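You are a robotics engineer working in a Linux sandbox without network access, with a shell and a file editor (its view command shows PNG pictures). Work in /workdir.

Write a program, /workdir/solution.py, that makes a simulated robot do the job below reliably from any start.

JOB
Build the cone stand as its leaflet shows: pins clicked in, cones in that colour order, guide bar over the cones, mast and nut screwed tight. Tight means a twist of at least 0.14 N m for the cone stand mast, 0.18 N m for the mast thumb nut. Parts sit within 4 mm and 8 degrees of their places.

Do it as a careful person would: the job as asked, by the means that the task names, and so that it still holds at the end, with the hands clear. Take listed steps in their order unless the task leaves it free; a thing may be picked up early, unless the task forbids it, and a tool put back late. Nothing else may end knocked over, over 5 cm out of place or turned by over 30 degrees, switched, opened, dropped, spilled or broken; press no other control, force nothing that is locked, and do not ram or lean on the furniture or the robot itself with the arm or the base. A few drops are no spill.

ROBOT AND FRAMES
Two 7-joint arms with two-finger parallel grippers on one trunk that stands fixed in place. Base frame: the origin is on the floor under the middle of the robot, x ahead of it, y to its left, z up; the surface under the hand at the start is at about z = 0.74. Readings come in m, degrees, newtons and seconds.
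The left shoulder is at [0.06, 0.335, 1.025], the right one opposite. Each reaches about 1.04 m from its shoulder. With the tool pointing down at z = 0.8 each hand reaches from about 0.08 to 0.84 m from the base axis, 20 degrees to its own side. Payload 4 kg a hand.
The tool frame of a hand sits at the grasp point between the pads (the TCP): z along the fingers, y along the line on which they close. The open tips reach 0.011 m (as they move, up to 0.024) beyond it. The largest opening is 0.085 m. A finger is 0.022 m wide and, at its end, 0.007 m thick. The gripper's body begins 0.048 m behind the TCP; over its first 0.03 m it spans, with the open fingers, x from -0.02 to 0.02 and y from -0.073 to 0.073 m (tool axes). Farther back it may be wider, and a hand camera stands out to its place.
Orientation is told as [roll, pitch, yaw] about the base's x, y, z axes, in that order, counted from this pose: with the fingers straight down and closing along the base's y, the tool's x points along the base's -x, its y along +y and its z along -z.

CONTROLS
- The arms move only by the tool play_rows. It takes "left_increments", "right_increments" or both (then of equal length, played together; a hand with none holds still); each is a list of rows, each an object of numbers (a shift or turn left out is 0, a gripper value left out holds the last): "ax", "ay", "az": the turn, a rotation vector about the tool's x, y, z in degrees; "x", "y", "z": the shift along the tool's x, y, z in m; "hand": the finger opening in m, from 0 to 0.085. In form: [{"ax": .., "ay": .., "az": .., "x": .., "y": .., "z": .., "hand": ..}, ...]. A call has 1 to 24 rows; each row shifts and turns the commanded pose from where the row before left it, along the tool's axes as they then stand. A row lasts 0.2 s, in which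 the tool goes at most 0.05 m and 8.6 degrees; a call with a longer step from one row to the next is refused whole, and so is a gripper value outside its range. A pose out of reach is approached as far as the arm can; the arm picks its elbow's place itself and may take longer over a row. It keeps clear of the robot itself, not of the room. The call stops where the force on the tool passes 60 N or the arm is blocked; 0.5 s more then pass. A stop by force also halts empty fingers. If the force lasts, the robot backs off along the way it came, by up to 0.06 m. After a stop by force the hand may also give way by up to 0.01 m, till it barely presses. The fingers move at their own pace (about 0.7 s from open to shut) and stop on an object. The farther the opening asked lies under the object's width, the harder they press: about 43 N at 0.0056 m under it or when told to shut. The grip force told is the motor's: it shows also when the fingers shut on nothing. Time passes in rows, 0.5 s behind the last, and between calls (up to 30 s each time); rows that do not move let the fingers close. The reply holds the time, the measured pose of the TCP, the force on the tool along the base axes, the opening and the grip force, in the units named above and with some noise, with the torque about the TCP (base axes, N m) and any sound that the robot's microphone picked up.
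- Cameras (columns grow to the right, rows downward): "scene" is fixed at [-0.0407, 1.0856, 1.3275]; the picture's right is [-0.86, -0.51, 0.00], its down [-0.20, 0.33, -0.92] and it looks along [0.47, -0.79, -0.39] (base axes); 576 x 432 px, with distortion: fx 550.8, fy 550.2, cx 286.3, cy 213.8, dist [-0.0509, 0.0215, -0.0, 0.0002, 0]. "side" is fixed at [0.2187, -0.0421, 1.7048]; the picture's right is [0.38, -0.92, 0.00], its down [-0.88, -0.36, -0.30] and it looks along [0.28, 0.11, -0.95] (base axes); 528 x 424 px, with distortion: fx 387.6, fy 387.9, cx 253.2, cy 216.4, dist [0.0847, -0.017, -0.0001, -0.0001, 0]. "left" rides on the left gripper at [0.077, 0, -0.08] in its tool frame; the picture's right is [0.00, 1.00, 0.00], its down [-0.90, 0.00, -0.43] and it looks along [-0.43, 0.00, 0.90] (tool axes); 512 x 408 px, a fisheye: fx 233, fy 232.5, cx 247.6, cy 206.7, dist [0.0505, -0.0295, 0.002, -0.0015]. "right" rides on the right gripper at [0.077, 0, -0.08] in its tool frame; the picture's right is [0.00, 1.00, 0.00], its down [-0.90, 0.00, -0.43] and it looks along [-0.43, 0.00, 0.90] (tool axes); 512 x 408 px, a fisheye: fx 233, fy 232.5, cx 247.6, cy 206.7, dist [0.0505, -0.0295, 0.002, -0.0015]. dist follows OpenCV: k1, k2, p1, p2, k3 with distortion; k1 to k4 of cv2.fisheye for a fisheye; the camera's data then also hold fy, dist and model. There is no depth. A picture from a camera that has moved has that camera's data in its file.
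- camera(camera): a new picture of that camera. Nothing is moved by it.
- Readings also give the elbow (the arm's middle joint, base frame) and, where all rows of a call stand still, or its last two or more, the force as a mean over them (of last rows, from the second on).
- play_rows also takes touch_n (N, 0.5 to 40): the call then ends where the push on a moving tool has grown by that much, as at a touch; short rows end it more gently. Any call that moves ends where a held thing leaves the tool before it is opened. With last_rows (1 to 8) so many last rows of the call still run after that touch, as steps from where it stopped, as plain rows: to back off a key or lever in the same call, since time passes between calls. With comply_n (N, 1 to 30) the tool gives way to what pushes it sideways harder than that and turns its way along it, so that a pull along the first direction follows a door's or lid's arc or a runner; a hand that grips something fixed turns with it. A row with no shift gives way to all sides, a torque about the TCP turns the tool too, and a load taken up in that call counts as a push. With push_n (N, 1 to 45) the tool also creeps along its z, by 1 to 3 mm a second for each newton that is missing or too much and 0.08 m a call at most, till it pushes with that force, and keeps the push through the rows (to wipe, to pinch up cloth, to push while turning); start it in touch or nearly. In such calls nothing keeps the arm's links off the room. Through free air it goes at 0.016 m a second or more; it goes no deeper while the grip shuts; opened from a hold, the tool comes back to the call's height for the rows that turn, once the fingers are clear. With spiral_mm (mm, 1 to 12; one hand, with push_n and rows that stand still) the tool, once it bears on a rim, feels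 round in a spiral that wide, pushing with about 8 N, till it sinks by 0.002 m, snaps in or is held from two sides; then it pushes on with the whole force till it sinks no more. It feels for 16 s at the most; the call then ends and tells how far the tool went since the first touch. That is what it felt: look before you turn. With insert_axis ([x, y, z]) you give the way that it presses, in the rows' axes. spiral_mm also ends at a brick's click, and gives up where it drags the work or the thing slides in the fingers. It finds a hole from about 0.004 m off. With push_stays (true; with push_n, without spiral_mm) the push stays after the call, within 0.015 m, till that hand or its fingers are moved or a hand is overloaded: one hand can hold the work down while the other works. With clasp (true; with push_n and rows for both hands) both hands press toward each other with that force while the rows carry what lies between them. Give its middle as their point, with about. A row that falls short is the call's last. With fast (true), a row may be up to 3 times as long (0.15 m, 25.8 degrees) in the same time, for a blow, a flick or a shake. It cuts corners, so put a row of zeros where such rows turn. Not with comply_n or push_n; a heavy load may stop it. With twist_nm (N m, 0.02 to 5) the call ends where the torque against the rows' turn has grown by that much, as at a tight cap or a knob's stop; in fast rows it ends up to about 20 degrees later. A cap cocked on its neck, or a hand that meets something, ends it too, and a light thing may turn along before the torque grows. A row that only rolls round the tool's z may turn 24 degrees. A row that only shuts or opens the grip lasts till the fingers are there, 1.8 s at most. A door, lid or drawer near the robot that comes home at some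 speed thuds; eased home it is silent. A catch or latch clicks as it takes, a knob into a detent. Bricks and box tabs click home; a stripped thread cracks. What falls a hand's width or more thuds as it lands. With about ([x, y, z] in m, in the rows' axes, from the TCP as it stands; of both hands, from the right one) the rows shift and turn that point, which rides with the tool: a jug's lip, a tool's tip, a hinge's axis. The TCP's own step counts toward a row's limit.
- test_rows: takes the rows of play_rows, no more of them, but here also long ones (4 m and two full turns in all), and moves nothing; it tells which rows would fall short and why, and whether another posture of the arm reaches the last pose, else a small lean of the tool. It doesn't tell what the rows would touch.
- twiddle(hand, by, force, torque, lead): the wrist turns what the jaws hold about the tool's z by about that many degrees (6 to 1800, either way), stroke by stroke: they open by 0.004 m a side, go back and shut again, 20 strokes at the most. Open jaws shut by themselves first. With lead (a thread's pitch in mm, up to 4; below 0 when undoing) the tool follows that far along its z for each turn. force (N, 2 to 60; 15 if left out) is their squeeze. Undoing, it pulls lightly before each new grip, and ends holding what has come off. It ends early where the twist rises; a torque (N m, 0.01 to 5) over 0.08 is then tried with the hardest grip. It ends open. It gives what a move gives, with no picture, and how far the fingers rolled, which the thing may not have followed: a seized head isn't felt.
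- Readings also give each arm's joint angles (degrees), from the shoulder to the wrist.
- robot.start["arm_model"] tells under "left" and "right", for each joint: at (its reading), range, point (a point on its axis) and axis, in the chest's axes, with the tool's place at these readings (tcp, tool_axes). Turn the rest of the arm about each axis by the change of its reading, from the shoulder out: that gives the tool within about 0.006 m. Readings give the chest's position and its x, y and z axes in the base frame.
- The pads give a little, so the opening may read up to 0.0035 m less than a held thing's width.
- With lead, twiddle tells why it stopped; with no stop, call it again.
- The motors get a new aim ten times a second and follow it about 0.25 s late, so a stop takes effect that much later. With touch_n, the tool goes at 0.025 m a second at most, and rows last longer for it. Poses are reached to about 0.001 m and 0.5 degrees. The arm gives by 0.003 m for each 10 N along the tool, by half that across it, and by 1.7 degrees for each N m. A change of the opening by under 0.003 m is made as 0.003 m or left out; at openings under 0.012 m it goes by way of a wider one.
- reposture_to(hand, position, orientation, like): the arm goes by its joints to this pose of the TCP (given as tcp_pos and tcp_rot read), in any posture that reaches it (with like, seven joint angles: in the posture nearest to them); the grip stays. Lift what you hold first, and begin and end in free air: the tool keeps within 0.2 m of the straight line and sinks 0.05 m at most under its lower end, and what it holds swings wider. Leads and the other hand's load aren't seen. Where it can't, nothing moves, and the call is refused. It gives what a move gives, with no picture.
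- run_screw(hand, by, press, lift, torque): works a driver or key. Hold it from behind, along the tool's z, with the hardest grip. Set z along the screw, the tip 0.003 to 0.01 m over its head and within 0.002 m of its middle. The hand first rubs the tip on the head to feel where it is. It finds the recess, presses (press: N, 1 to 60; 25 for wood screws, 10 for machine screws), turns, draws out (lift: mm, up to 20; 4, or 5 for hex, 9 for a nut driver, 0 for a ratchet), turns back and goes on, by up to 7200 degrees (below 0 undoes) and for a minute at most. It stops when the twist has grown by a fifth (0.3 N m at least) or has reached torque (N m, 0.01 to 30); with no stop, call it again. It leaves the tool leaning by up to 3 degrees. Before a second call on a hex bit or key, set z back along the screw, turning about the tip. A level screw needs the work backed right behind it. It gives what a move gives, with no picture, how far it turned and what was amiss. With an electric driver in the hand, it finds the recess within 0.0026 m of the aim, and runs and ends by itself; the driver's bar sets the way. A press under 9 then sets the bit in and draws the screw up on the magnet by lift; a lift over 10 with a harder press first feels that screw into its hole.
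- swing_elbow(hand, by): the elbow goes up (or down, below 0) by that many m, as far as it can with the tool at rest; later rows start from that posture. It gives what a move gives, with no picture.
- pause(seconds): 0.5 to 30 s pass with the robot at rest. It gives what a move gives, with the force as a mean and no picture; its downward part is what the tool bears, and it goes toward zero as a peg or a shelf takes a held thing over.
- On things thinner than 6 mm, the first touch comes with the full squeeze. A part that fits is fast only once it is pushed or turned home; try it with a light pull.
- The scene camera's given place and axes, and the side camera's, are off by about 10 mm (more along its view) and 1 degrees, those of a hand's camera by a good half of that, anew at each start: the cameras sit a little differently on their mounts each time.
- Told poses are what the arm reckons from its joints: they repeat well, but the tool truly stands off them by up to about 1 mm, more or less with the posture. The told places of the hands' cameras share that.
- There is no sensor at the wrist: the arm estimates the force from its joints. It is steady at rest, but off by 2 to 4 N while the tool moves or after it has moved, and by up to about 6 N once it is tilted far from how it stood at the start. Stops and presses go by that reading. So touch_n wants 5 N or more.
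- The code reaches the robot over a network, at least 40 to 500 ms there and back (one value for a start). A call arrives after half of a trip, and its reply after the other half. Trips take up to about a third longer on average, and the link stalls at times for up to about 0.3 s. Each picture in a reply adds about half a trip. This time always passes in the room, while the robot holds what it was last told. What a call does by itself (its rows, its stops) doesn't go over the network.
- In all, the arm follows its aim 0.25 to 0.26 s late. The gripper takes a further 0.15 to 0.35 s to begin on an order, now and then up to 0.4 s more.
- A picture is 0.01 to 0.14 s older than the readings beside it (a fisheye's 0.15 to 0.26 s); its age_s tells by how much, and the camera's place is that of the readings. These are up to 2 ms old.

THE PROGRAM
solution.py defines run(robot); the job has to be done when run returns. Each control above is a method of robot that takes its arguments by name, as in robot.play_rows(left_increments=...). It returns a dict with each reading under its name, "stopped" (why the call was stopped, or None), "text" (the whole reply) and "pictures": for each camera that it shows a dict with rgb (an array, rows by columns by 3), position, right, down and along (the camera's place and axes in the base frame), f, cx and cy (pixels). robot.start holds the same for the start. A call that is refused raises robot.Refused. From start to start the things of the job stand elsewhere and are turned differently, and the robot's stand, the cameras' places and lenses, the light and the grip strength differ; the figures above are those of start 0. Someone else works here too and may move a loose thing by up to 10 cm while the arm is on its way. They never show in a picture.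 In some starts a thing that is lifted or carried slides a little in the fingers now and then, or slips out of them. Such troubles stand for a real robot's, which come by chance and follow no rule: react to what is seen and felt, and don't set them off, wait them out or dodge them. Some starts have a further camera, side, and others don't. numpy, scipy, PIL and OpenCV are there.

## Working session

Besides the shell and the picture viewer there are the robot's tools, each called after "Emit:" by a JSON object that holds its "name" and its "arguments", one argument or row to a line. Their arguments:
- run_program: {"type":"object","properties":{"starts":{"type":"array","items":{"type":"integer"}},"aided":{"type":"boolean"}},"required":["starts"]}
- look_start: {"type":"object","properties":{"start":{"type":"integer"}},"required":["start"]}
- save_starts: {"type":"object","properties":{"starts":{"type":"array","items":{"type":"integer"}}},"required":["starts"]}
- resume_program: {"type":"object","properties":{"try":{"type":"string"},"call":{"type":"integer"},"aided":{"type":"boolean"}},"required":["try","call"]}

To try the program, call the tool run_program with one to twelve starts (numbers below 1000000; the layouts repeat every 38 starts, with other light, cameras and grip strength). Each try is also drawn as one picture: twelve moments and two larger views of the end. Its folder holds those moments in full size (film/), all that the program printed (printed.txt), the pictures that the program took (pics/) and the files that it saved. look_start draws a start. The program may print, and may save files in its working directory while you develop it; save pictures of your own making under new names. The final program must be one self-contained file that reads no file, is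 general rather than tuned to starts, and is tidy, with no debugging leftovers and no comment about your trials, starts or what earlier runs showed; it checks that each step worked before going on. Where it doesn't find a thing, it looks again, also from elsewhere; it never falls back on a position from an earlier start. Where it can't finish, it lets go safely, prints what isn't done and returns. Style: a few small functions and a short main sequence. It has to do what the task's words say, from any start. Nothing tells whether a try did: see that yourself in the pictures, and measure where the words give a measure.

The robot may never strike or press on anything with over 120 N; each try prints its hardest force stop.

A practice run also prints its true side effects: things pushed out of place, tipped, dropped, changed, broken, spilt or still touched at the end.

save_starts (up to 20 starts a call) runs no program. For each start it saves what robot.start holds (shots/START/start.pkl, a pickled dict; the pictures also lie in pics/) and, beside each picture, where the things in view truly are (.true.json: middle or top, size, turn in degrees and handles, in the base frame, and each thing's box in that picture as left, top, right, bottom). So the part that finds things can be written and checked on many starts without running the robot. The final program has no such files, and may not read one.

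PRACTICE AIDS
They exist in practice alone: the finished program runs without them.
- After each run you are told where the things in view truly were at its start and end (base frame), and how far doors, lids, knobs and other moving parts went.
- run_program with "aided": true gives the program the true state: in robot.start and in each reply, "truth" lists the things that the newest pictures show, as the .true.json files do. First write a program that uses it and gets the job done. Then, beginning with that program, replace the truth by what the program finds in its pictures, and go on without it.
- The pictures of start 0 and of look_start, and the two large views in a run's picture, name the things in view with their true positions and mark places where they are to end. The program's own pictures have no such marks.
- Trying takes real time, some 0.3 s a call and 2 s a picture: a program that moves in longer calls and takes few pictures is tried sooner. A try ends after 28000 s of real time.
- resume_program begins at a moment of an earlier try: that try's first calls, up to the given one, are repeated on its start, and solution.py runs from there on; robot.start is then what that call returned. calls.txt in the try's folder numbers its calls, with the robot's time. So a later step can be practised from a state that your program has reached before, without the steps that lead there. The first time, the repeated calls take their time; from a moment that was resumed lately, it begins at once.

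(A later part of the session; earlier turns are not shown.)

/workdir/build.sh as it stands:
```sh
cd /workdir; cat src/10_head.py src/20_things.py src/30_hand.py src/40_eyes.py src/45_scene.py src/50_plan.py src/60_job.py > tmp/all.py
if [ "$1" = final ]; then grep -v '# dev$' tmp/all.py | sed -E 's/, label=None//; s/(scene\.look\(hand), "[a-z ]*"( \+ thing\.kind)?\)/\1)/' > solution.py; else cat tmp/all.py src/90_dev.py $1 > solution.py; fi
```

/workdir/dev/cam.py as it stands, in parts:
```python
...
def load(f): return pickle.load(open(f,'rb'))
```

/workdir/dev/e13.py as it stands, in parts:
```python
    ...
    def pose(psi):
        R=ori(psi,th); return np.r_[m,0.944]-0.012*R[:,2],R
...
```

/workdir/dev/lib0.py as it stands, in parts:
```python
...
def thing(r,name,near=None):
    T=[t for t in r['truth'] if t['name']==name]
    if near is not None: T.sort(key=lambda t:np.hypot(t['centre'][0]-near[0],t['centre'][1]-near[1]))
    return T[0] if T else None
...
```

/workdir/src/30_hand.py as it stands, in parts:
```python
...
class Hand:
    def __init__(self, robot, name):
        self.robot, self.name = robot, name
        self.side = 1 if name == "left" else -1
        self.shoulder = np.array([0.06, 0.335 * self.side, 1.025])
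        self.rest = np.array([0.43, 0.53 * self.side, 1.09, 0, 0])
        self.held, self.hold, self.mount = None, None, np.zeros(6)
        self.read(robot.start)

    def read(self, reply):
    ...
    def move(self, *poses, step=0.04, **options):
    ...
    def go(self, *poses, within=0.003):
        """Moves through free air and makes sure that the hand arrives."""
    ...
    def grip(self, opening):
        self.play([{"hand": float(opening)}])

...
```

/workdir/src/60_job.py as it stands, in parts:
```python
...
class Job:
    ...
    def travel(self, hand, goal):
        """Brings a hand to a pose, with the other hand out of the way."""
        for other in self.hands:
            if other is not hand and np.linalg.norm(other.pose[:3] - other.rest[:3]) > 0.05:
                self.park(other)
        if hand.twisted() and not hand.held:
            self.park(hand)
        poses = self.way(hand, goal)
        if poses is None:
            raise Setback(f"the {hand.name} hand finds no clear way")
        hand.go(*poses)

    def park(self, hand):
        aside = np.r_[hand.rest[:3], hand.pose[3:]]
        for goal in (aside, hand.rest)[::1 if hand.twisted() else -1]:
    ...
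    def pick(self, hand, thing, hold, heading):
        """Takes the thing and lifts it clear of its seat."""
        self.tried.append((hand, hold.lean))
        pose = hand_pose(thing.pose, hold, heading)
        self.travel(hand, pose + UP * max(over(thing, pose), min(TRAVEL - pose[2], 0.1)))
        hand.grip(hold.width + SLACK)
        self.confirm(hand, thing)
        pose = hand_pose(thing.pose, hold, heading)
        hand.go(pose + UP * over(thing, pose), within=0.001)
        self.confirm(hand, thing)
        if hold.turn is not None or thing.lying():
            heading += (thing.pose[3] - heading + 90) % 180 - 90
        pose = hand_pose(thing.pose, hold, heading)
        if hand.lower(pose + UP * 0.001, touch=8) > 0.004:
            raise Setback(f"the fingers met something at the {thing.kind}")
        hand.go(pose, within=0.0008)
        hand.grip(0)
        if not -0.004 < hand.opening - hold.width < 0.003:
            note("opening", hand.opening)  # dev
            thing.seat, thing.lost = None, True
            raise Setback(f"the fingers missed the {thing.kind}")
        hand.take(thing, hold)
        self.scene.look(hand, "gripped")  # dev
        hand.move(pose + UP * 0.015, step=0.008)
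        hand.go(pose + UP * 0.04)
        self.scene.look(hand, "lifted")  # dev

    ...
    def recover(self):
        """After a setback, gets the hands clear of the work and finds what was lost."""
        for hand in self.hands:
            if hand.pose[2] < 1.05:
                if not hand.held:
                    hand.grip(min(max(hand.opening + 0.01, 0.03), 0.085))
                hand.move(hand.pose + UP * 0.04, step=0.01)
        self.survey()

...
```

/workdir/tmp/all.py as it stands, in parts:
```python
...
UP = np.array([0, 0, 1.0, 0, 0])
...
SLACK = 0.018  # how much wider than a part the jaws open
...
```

```bash
cd /workdir && cut -c1-330 runs/033_start38/log.txt | head -200
```

```text
[0] UNTWIST left [108.7, -21.5, 120.3, 80.4, 18.5, 88.5, 12.7]
[0]    -> [-27.5, 14.6, 1.6, 79.2, -0.4, 86.1, 28.9] [0.43 0.53 1.09 0.1  0.2 ]
[54]    candidate base 0.61 0.96 [  0.639   0.242   0.74  173.445   0.   ]
[54]    ends base [np.float64(-1.10920128374987), np.float64(-0.436762193197778)]
[54]    candidate block 0.43 0.73 [ 0.66   0.08   0.74   3.383 -0.   ]
[54]    ends block [np.float64(-1.3270096926729318), np.float64(-0.04070367704096805)]
[54]    candidate print 0.22 0.68 [ 0.782  0.137  0.74   1.42  60.3  ]
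[54]    order {'orange': array([0.58 , 0.   , 0.134]), 'teal': array([0.  , 0.47, 0.  ]), 'pink': array([0.045, 0.   , 0.7  ])}
[54]    candidate orange 0.46 0.77 [ 0.723 -0.129  0.74   2.715  0.   ]
[54]    candidate teal 0.38 0.7 [ 0.606 -0.112  0.74   3.906  0.   ]
[54]    candidate pink 0.48 0.77 [ 0.392 -0.047  0.74  -2.909 -0.   ]
[54]    candidate holder 0.44 0.82 [ 0.504 -0.136  0.74   0.73   0.   ]
[54]    candidate holder 0.44 0.74 [ 0.518 -0.015  0.74   0.273 -0.   ]
[54]    candidate holder 0.44 0.78 [0.465 0.105 0.74  0.243 0.   ]
[54]    candidate bar 0.25 0.8 [  0.384   0.346   0.74  263.064   0.   ]
[54]    candidate nut 0.57 0.87 [ 0.638  0.004  0.74  -0.049  0.   ]
[54] stock [('base', [-0.5, 0.3, 0.4]), ('block', [0.0, 0.0, -0.6]), ('leaflet', [0.5, 0.9, 0.4]), ('orange', [0.6, 1.6]), ('teal', [0.1, 1.1]), ('pink', [0.0, 0.5]), ('holder', [0.0, 0.3]), ('holder', [-0.0, 0.4]), ('holder', [0.2, 0.4]), ('bar', [-0.9, 0.6, 0.1]), ('nut', [0.1, 0.6]), ('mast', [0.9, 0.2]), ('pin', [-0.0, -0.1]
[103] mounts [[ 0.268 -0.2    0.707 -2.127 -1.973  6.597]
 [ 0.5    0.284  0.226 -0.632 -2.768 -0.793]] ('orange', 'teal', 'pink')
[103] plan mast 3.4 left 0.055 -40 90.0 [-39.9, 15.1, -15.3, 79.1, 3.6, 86.1, 24.9]
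[119] v18 confirm mast
[119]    see block True 76 0.95 [-0.078 -0.714 -0.     0.159 -0.   ] [-0.3, -0.1, -0.3]
[121] v19 confirm mast
[121]    see block True 77 0.94 [-0.021 -0.129 -0.     0.021 -0.   ] [-0.3, -0.2, -0.3]
[121] opening 0.0252
[121] SETBACK the fingers missed the mast [[-1.0, 67.4, -12.3, 48.5, -31.5, 65.4, -79.9], [-41.4, 16.1, -17.7, 77.9, 4.5, 86.9, 24.0]]
[188]    candidate mast 0.26 0.53 [  0.443   0.09    0.747 187.754  94.836]
[234]    fallen mast [np.float64(0.48421526558741285), np.float64(0.09919018026751329)] [  0.442   0.089   0.746 191.214  93.817] [  0.667   0.118   0.747 369.796  93.854]
[234] stock [('base', [-0.9, -0.1, 0.3]), ('block', [-0.2, 0.9, -0.5]), ('leaflet', [0.5, 0.9, 0.4]), ('orange', [0.9, 1.8]), ('teal', [0.1, 1.5]), ('pink', [-0.2, 1.3]), ('holder', [-0.0, 1.4]), ('holder', [-0.2, 1.2]), ('holder', [0.3, 0.9]), ('bar', [0.1, 0.3, -0.2]), ('nut', [-0.2, 1.3]), ('mast', ('L', [-60.0, -5.3, -26.8])
[234] plan mast 9.7 left 0.063 65 11.213737264022484 [-52.8, 17.6, -34.3, 78.1, 9.7, 87.0, 19.3]
[250] v38 confirm mast
[250]    see mast True 28 0.58 [ 1.324  2.989 -1.133 -0.854  0.539] ('L', [-58.4, -4.0, -29.0])
[252] v39 confirm mast
[252]    see mast True 30 0.22 [-1.332  0.892  0.121  0.144 -0.44 ] ('L', [-59.7, -2.8, -28.0])
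[252] opening 0.0
[252] SETBACK the fingers missed the mast [[5.8, 66.9, -29.9, 61.1, 11.1, 81.1, -39.2], [-57.5, 19.1, -41.8, 78.0, 12.5, 87.5, 16.6]]
[274] UNTWIST left [-74.5, 39.8, -79.0, 70.4, 24.5, 99.4, 93.0]
[274]    -> [-28.6, 14.7, -0.1, 79.0, 0.1, 86.3, 28.6] [ 0.43  0.53  1.09 -0.1  -0.  ]
[312] UNTWIST right [-73.3, 36.9, -72.4, 70.2, 20.3, 98.1, 97.4]
[312]    -> [-28.6, 14.7, 0.0, 79.0, -0.1, 86.2, 28.6] [ 0.431 -0.53   1.09   0.     0.1  ]
[331]    candidate mast 0.28 0.53 [  0.444   0.09    0.747 189.923  94.747]
[374]    fallen mast [np.float64(0.48917752357177163), np.float64(0.06905509938028175)] [  0.444   0.088   0.746 193.285  93.987] [  0.671   0.123   0.743 366.571  99.348]
[374] stock [('base', [-0.8, 0.0, 0.4]), ('block', [-0.2, 1.1, -0.5]), ('leaflet', [0.5, 0.9, 0.4]), ('orange', [1.0, 1.9]), ('teal', [0.4, 1.5]), ('pink', [-0.2, 1.2]), ('holder', [0.0, 1.5]), ('holder', [-0.1, 1.3]), ('holder', [0.3, 1.1]), ('bar', [0.3, 0.4, -0.2]), ('nut', [-0.1, 1.4]), ('mast', ('L', [-59.7, -1.6, -27.2])),
[374] plan mast 12.8 left 0.063 65 13.28539822370604 [-47.5, 16.9, -26.3, 77.8, 7.1, 86.9, 22.0]
[402] v58 confirm mast
[402]    see mast True 28 0.51 [ 0.673  2.674 -1.046 -1.258  0.481] ('L', [-58.5, -1.4, -29.2])
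[404] v59 confirm mast
[404]    see mast True 31 0.22 [-1.089  0.757  0.392 -0.183 -0.352] ('L', [-59.5, -1.0, -28.1])
[404] opening 0.0
[404] SETBACK the fingers missed the mast [[7.3, 65.3, -24.3, 62.3, 5.7, 79.6, -37.1], [-54.3, 18.5, -37.5, 77.7, 11.2, 87.5, 17.7]]
[428] UNTWIST left [-73.2, 35.6, -70.1, 70.5, 18.5, 97.4, 99.1]
[428]    -> [-28.9, 14.6, -0.3, 79.0, 0.0, 86.3, 28.8] [ 0.43  0.53  1.09 -0.1   0.1 ]
[466] UNTWIST right [-73.0, 35.5, -69.4, 70.5, 18.0, 97.4, 99.3]
[466]    -> [-28.3, 14.6, 0.2, 79.0, 0.0, 86.2, 28.6] [ 0.43  -0.529  1.09   0.2   -0.   ]
[484]    candidate mast 0.27 0.57 [  0.443   0.09    0.747 188.109  94.896]
[530]    fallen mast [np.float64(0.4888600206784312), np.float64(0.09061892726999614)] [  0.443   0.089   0.746 190.292  94.609] [  0.667   0.119   0.746 369.388  95.718]
[530] stock [('base', [-0.7, -0.1, 0.4]), ('block', [-0.1, 1.0, -0.5]), ('leaflet', [0.5, 0.9, 0.4]), ('orange', [1.1, 1.7]), ('teal', [0.3, 1.4]), ('pink', [-0.2, 1.3]), ('holder', [0.0, 1.3]), ('holder', [-0.1, 1.2]), ('holder', [0.3, 1.0]), ('bar', [0.2, 0.4, -0.3]), ('nut', [0.0, 1.3]), ('mast', ('L', [-59.5, -6.6, -27.9])),
[530] relay mast inf 11.0 [ 0.36   0.24   0.752 90.    91.   ] right -90 190.29190494819846
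[549] v78 confirm mast
[549]    see mast True 31 0.31 [ 0.739  0.783 -0.327 -0.726 -0.006] ('L', [-58.5, -7.2, -28.2])
[552] v79 confirm mast
[552]    see mast True 25 0.42 [-0.425  0.055 -0.042  2.118  0.73 ] ('L', [-59.8, -3.1, -29.7])
[552] opening 0.0
[552] SETBACK the fingers missed the mast [[-46.7, 16.6, -25.2, 78.2, 6.8, 86.7, 22.2], [22.7, 75.0, -61.6, 54.7, 56.0, 79.6, 122.7]]
[580] UNTWIST right [-73.0, 36.2, -70.7, 70.4, 19.3, 97.4, 98.2]
[580]    -> [-28.4, 14.7, 0.3, 78.9, -0.2, 86.4, 28.8] [ 0.43  -0.53   1.091  0.1    0.1  ]
[626]    stock holder 642 0.001469300049482197
[626]    candidate holder 0.43 0.46 [  0.439   0.02    0.764 302.698 122.636]
[626]    candidate holder 0.33 0.4 [  0.443   0.044   0.76   38.554 121.82 ]
[626]    candidate holder 0.26 0.5 [  0.459   0.093   0.764 227.136 130.324]
[626]    candidate mast 0.26 0.53 [  0.444   0.089   0.747 191.995  94.057]
[646] UNTWIST left [-71.6, 31.7, -77.0, 77.4, 30.8, 94.0, 78.2]
[646]    -> [-28.0, 14.5, 0.9, 79.2, -0.3, 86.0, 28.7] [0.43 0.53 1.09 0.2  0.3 ]
[676] UNTWIST right [-70.1, 26.6, -67.2, 78.0, 24.3, 90.7, 11.3]
[676]    -> [-28.9, 14.9, -0.3, 78.8, 0.0, 86.5, 28.5] [ 0.43 -0.53  1.09 -0.1  -0.1 ]
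[693]    fallen holder [np.float64(0.35951891257279234), np.float64(0.34996653825682716)] [  0.438   0.021   0.763 298.469 124.827] [  0.423   0.046   0.759 483.171 123.465]
[743]    fallen mast [np.float64(0.49594970016702783), np.float64(0.04721993020779904)] [  0.444   0.087   0.746 195.673  94.96 ] [  0.666   0.128   0.745 369.015  96.098]
[743] stock [('base', [-0.9, -0.2, 0.4]), ('block', [-0.1, 1.0, -0.4]), ('leaflet', [0.5, 0.9, 0.4]), ('orange', [1.6, 1.7]), ('teal', [0.6, 1.5]), ('pink', [-0.2, 1.3]), ('holder', [0.2, 1.3]), ('holder', ('L', [-2.3, 3.8, -12.2])), ('holder', [0.4, 1.0]), ('bar', [0.2, 0.3, -0.3]), ('nut', [0.0, 1.2]), ('mast', ('L', [-60.4, 1
[743] relay mast inf 10.7 [  0.46   -0.04    0.752 180.     91.   ] left 90 15.672629999400868
[776] v106 confirm mast
[776]    see mast True 30 0.54 [ 1.155  1.779 -0.285 -0.049 -0.303] ('L', [-59.2, 3.4, -28.2])
[778] v107 confirm mast
[778]    see mast True 24 0.56 [-0.055  1.051 -0.877 -0.39   0.431] ('L', [-59.1, 3.7, -30.0])
[778] opening 0.0
[778] SETBACK the fingers missed the mast [[19.2, 48.3, -8.0, 89.8, 3.6, 46.0, -42.6], [-37.1, 15.2, -12.1, 78.3, 3.2, 86.8, 25.6]]
```

View /workdir/runs/033_start49/film.png

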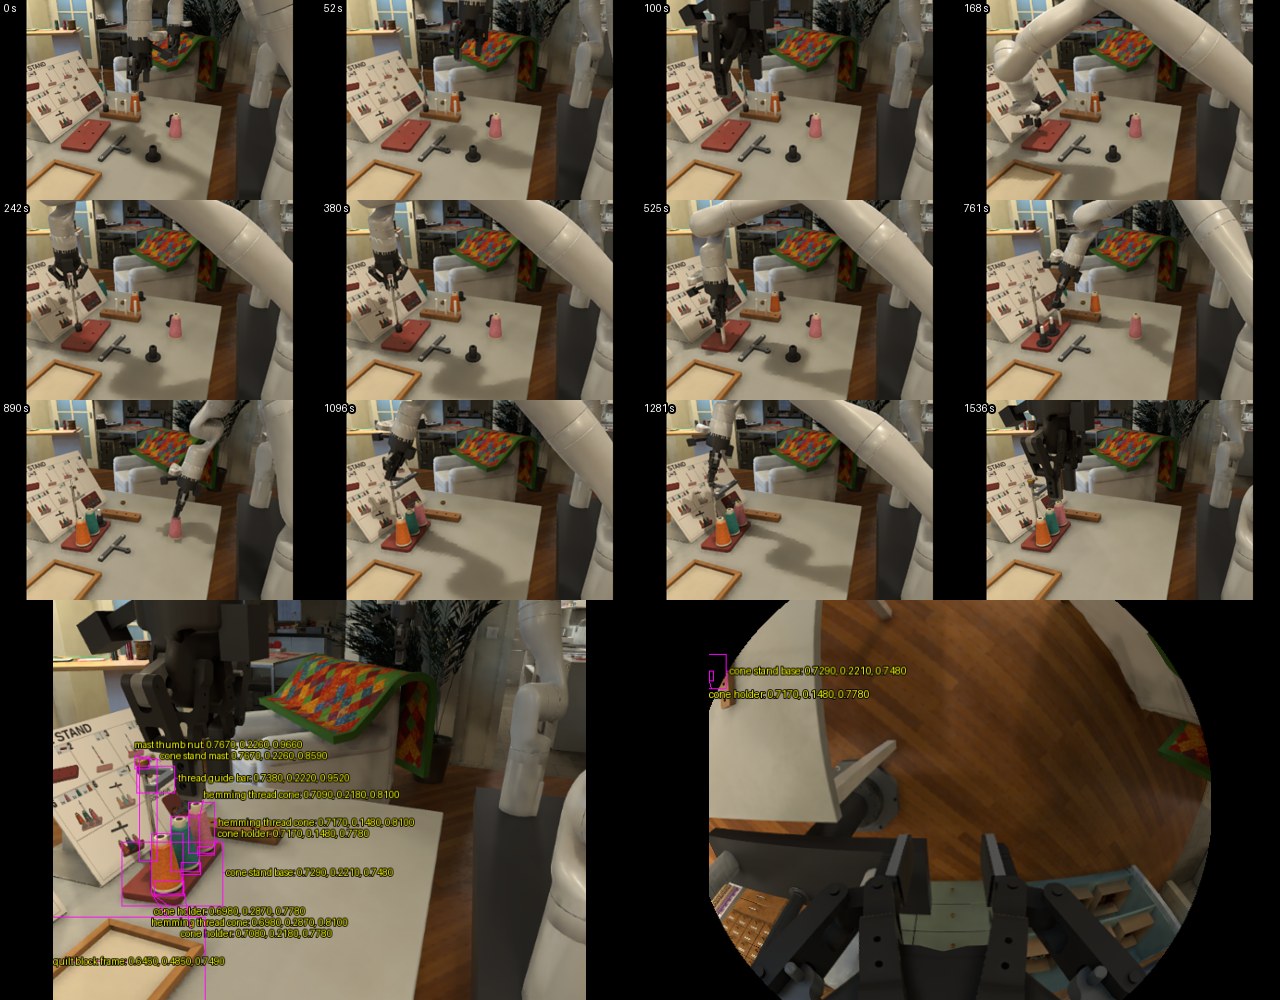

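View /workdir/runs/033_start38/film.png

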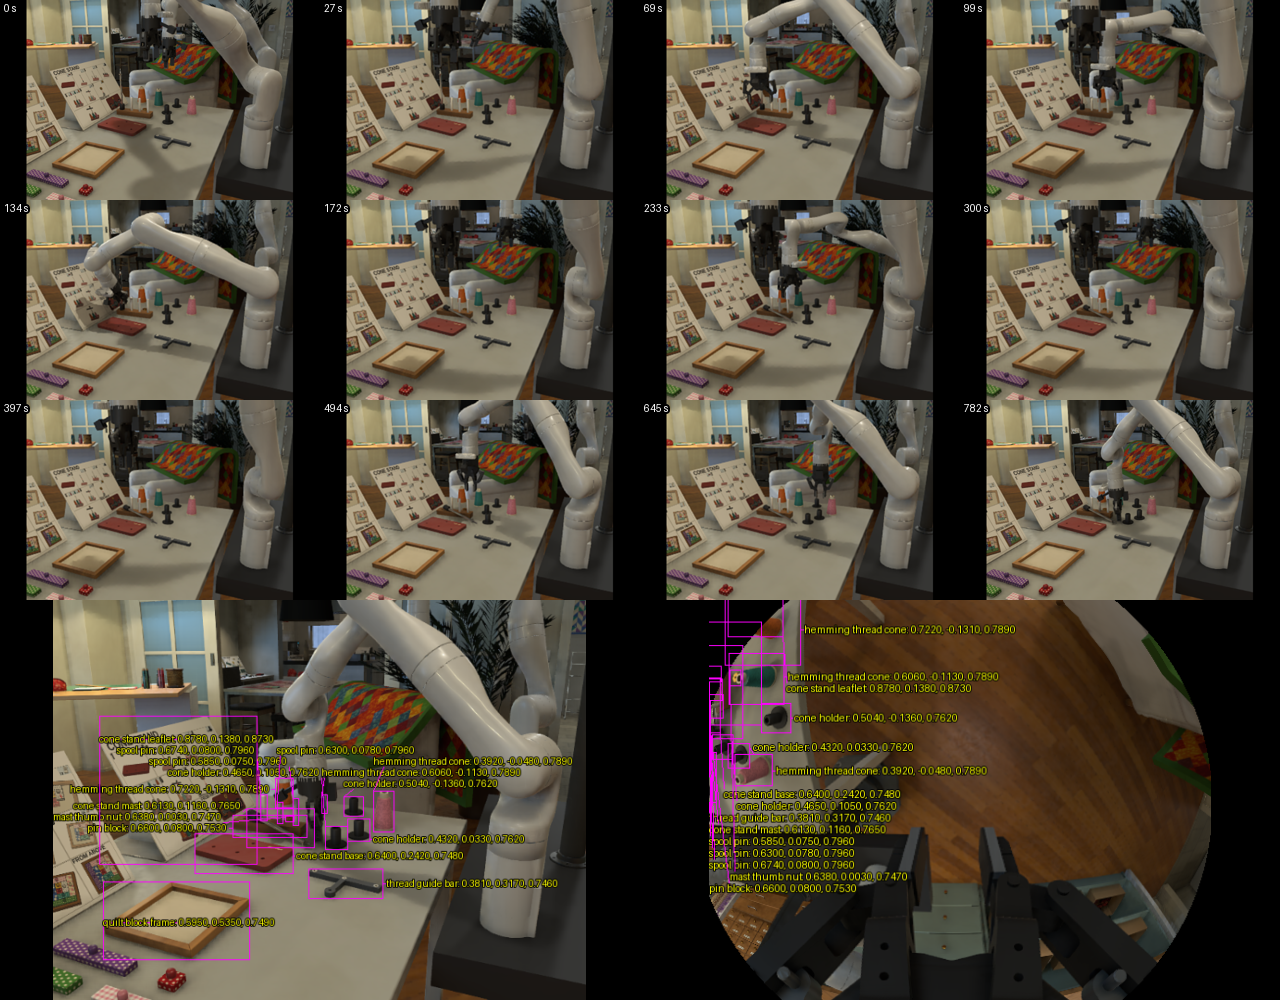

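```bash
cd /workdir && cat dev/show.py dev/vl.py && grep -n "" runs/033_start38/calls.txt | sed -n 60,95p | cut -c1-220
```

```text
import sys; sys.path.insert(0,'/workdir/dev')
from cam import *
import glob
# show.py cols scale RUN:n,n,n RUN:n ...   (RUN = e.g. 019_start0)
cols=int(sys.argv[1]); sc=float(sys.argv[2]); ims=[]
for spec in sys.argv[3:]:
    run,ns=spec.split(':')
    for n in ns.split(','):
        v=load(f'/workdir/runs/{run}/'+(f'v{int(n):03d}' if n.isdigit() else n)+'.pkl'); im=v['pic']['rgb']
        im=cv2.resize(im,None,fx=sc,fy=sc,interpolation=cv2.INTER_CUBIC)
        im=(255*(im/255.)**0.75).astype(np.uint8)
        cv2.putText(im,f"{run.split('start')[1]}:{n} {v.get('label','')}",(3,14),0,0.5,(255,255,0),1); ims.append(im)
while len(ims)%cols: ims.append(ims[0]*0)
save('/workdir/tmp/a.png',np.vstack([np.hstack(ims[i:i+cols]) for i in range(0,len(ims),cols)]))
import sys,glob,time,pickle; sys.path.insert(0,'/workdir'); sys.path.insert(0,'/workdir/dev')
import numpy as np
exec(''.join(open(f'/workdir/src/{n}.py').read() for n in ('10_head','20_things','30_hand','40_eyes','45_scene','50_plan')))
exec(open('/workdir/src/90_dev.py').read()); note=print
from cam import save,load
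np.set_printoptions(suppress=True,precision=3,linewidth=200)
class H: pass
def mkview(v,mounts):
    h=H(); h.name=v['hand']; h.mount=mounts[h.name=='right']; h.opening=v['w']; h.axes=v['axes']; h.pose=np.r_[v['tcp']+PAD*v['axes'][:,2],0,0]
    w=View(h,v['pic']); w.v=v; return w
def loadrun(run,labels=('survey','calibrate')):
    out=[]
    for f in sorted(glob.glob(f'/workdir/runs/{run}/v*.pkl')):
        v=load(f); v['n']=int(f[-7:-4])
        if labels and v['label'] not in labels: break
        out.append(v)
    return out
def truths(vs):
    T=[]
    for v in vs:
        for t in v['truth']:
            if t['name'] in NAMES:
                k,p=true_pose(t)
                if not any(a==k and np.linalg.norm(q[:2]-p[:2])<0.02 for a,q in T): T.append((k,p))
    return T
def err(th,T):
    k='cone' if th.kind in COLOURS else 'leaflet' if th.kind=='print' else th.kind
    c=[p for a,p in T if a==k]
    if not c: return np.full(3,np.nan)
    p=min(c,key=lambda p:np.linalg.norm(p[:2]-th.pose[:2]))
    return np.r_[(th.pose[:2]-p[:2])*1000,(th.pose[3]-p[3]+90)%180-90 if k in('base','block','bar','leaflet') else 0]
def overlay(view,things,subjects=None,reach=2,sc=2,crop=None):
    im=cv2.resize((255*(view.picture['rgb']/255.)**.75).astype(np.uint8),None,fx=sc,fy=sc,interpolation=cv2.INTER_CUBIC)
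    cover=view.cover(things); b=cv2.resize(view.blind(),None,fx=sc,fy=sc); im[b>0]=im[b>0]//2+np.array([0,0,60],np.uint8)
    for i,t in enumerate(things):
        if t.kind not in TINTS or (subjects and t not in subjects): continue
        P,N,S=edges(view,cover,t,i+1,reach)
        for px,s in zip(view.pixels(view.seen(t.world(P))),S):
            u,r=np.round((px+.5)*sc-.5).astype(int)
            if 0<=u<im.shape[1] and 0<=r<im.shape[0]: im[r,u]=(0,255,0) if s>.5 else (255,0,255)
    if crop is not None:
        u,r=((view.pixels(view.seen(crop[0]))+.5)*sc).astype(int); h=crop[1]; im=np.pad(im,((h,h),(h,h),(0,0)))[max(r,0):max(r,0)+2*h,max(u,0):max(u,0)+2*h]; im=cv2.resize(im,(2*h,2*h))
    return im
DEV=True
60:60 103.3 s play_rows
61:61 103.4 s camera
62:62 111.2 s play_rows
63:63 115.4 s play_rows
64:64 116.9 s play_rows
65:65 118.5 s play_rows
66:66 119.2 s play_rows
67:67 119.3 s camera
68:68 120.3 s play_rows
69:69 121.1 s play_rows
70:70 121.2 s camera
71:71 126.9 s play_rows
72:72 130.4 s play_rows
73:73 131.2 s play_rows
74:74 132.4 s play_rows
75:75 133.6 s play_rows
76:76 135.1 s play_rows
77:77 140.6 s play_rows
78:78 144.0 s play_rows
79:79 144.8 s play_rows
80:80 144.8 s camera
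81:81 150.1 s play_rows
82:82 153.1 s play_rows
83:83 153.9 s play_rows
84:84 154.0 s camera
85:85 156.7 s play_rows
86:86 157.5 s play_rows
87:87 157.5 s camera
88:88 159.2 s play_rows
89:89 160.0 s play_rows
90:90 160.1 s camera
91:91 163.0 s play_rows
92:92 163.8 s play_rows
93:93 163.9 s camera
94:94 166.9 s play_rows
95:95 172.5 s play_rows
```

```bash
cd /workdir && grep -n '"mast"' old/src_ctx4a/*.py | cut -c1-220; python - <<'E'
import json,glob,collections
c=collections.Counter()
for f in glob.glob('shots/*/pics/*.true.json')+glob.glob('shots/*/*.true.json'):
    T=json.load(open(f)); T=T if isinstance(T,list) else T.get('things',T)
    for t in T:
        if isinstance(t,dict) and t['name'] in('cone stand mast','spool pin','pin block','mast thumb nut','cone stand base','thread guide bar','cone holder'): c[t['name'],tuple(t['foot_top_z']),tuple(t.get('size',()))]+=1
for k,v in sorted(c.items()): print(k,v)
E
python dev/show.py 3 1 033_start38:19,20,21 033_start49:20,21,23
```

```text
old/src_ctx4a/20_things.py:15:    "mast": [disc(12, 38, 12), disc(38, 195, 5), disc(195, 200, 9), disc(200, 226, 3)],
old/src_ctx4a/20_things.py:26:BLOCK_SEATS = {"mast": [(0.07, 0, 0.014)], "pin": [(0.015, 0, 0.016), (-0.03, 0, 0.016), (-0.075, 0, 0.016)]}
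old/src_ctx4a/20_things.py:31:LYING = {"mast": (0.012, 91), "pin": (0.006, 90), "holder": (0.026, 110.5), "nut": (0.0125, 90),
old/src_ctx4a/20_things.py:38:    "mast": (0.010, (0.040, 0.048, 0.056), (-40, 55)),
old/src_ctx4a/40_eyes.py:7:         "holder": (0, -0.04, -9, -1.2), "mast": (0, -0.04, -9, -1.2)}
old/src_ctx4a/40_eyes.py:15:    return thing.slabs[:1] if thing.kind in (*COLOURS, "mast") else thing.slabs
old/src_ctx4a/60_job.py:98:        if cost > 12 and thing.kind not in ("mast", "pin"):
old/src_ctx4a/60_job.py:213:        if kind in ("mast", "pin"):
old/src_ctx4a/60_job.py:326:        job.attempt(job.fit, "mast", MAST_HOLE, 0.011, 0.005)
old/src_ctx4a/60_job.py:327:        job.attempt(job.screw, "mast", COLLAR, 1450, 0.00125, True)
('cone holder', (0.74, 0.785), (0.054, 0.051, 0.045)) 480
('cone stand base', (0.74, 0.756), (0.206, 0.115, 0.016)) 160
('cone stand mast', (0.756, 0.982), (0.026, 0.025, 0.226)) 160
('mast thumb nut', (0.74, 0.755), (0.026, 0.025, 0.015)) 160
('pin block', (0.74, 0.766), (0.044, 0.19, 0.026)) 144
('spool pin', (0.756, 0.836), (0.012, 0.012, 0.08)) 480
('thread guide bar', (0.74, 0.752), (0.16, 0.078, 0.012)) 160
```

View /workdir/tmp/a.png

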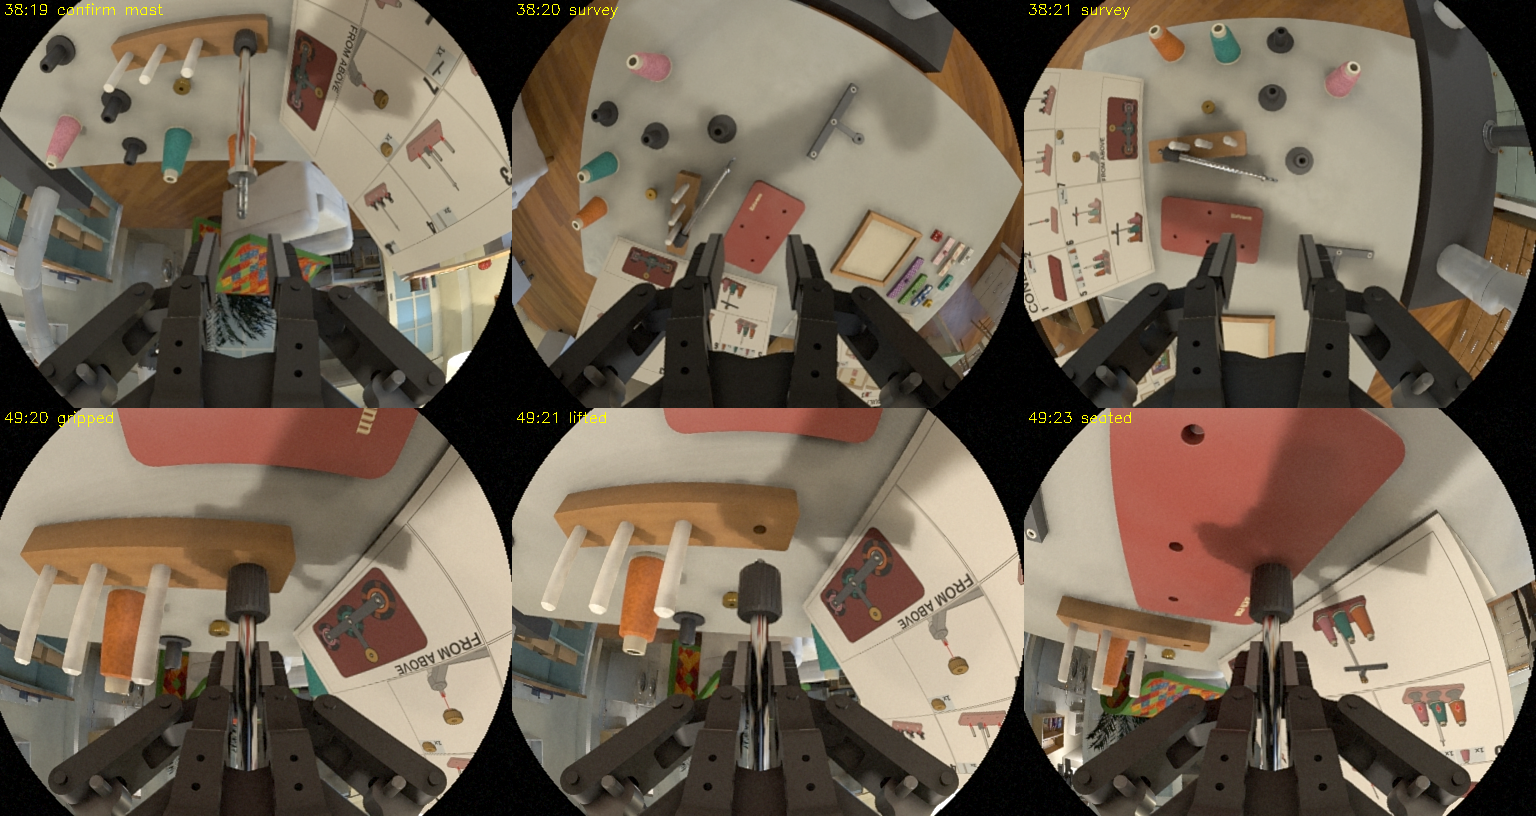

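```bash
cd /workdir && python - <<'E'
import re
def sub(f,a,b):
    s=open(f).read(); assert s.count(a)==1,(f,a,s.count(a)); open(f,'w').write(s.replace(a,b))
sub('src/20_things.py','[(0.07, 0, 0.014)]','[(0.07, 0, 0.016)]')
sub('src/20_things.py','(0.040, 0.048, 0.056)','(0.041, 0.048, 0.056)')
sub('src/30_hand.py','''        self.held, self.hold, self.mount = None, None, np.zeros(6)
''','''        self.held, self.hold, self.mount = None, None, np.zeros(6)
        self.hover = 1.08  # the height at which its last way through free air ended
''')
sub('src/60_job.py','''        hand.go(*poses)

    def park''','''        hand.go(*poses)
        hand.hover = goal[2]

    def park''')
sub('src/60_job.py','''            thing.seat, thing.lost = None, True
''','')
sub('src/60_job.py','''            if hand.pose[2] < 1.05:
                if not hand.held:
                    hand.grip(min(max(hand.opening + 0.01, 0.03), 0.085))
                hand.move(hand.pose + UP * 0.04, step=0.01)
''','''            if not hand.held and hand.opening < 0.045:
                hand.grip(max(hand.opening, 0.01) + SLACK)
            if hand.pose[2] < hand.hover:
                hand.move(hand.pose + UP * (hand.hover - hand.pose[2]), step=0.02)
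''')
E
cat dev/v6.py; ls runs | tail -30 | tr '\n' ' '
```

```text
from vl import *
for run in sys.argv[1:]:
    vs=loadrun(run); T=truths(vs); hs=[H(),H()]
    for h in hs: h.mount=np.zeros(6)
    S=Scene(None,hs); log=[]; S.note=lambda *a:log.append(a); t0=time.time()
    V=[mkview(v,S.mounts) for v in vs]; SV=[w for w in V if w.v['label']=='survey']
    miss=S.take_stock(SV)
    out=[]
    for a in log:
        if 'cand' in a[0]: out.append(f'{a[1][:3]}:{a[2]:.2f}/{a[4][0]:.2f}')
        if 'next' in a[0]: out.append(f'({a[2]:.2f})')
        if 'ends' in a[0]: out+=[f'ENDS {abs(a[2][0]-a[2][1]):.2f}']*bool(abs(a[2][0]-a[2][1])<.5)
        if 'order' in a[0]: r=sorted((sum(a[1][c][i] for i,c in enumerate(o)) for o in permutations(COLOURS)))[::-1]; out.append(f'[{S.cone_order==tuple(COLOURS)} {r[0]:.2f} {r[1]:.2f}]')
    print(run,[t.kind for t in miss],' '.join(out),f'{time.time()-t0:.0f}s')
    E=lambda:' '.join(f'{np.hypot(*err(t,T)[:2]):.1f}' for t in S.known())+' yaw '+str([float(err(t,T)[2].round(1)) for t in S.things[:3]])
    S.calibrate(SV); m0=np.array(S.mounts)
    e=[np.hypot(*err(t,T)[:2]) for t in S.known()]
    if max(e)>6: print('   ERR',E())
    b=[p for k,p in T if k=='base'][0]
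    if abs((S.base.pose[3]-b[3]+180)%360-180)>20: print('BASE FLIPPED')
020_start11 020_start15 020_start20 020_start28 020_start33 020_start5 021_start28 022_start28 023_start28 024_start20 025_start11 025_start28 026_start28 027_start11 027_start28 028_start28 029_start38 029_start46 029_start49 029_start54 029_start66 029_start71 030_start38 031_start38 032_start38 032_start49 032_start66 032_start71 033_start38 033_start49 
```

```bash
cd /workdir && sh build.sh && python -c "import solution" && cat > dev/sum.sh <<'E'
# sum.sh RUNPREFIX : short summary of logs
for d in /workdir/runs/$1*; do echo "== $(basename $d) $(tail -1 $d/calls.txt | cut -d' ' -f1-3) pecks=$(grep -c '] peck' $d/log.txt) spirals=$(grep -c '] spiral' $d/log.txt) untw=$(grep -c UNTWIST $d/log.txt) $(tail -n2 $d/printed.txt | cut -c1-200)"; grep -E 'SETBACK|HELD UP|relay|fallen|opening' $d/log.txt | sed -E 's/ \[\[.*//; s/np.float64//g; s/([0-9]\.[0-9]{2})[0-9]{4,}/\1/g' | cut -c1-170 | head -${2:-12}; done
E
```

```text
(no output)
```

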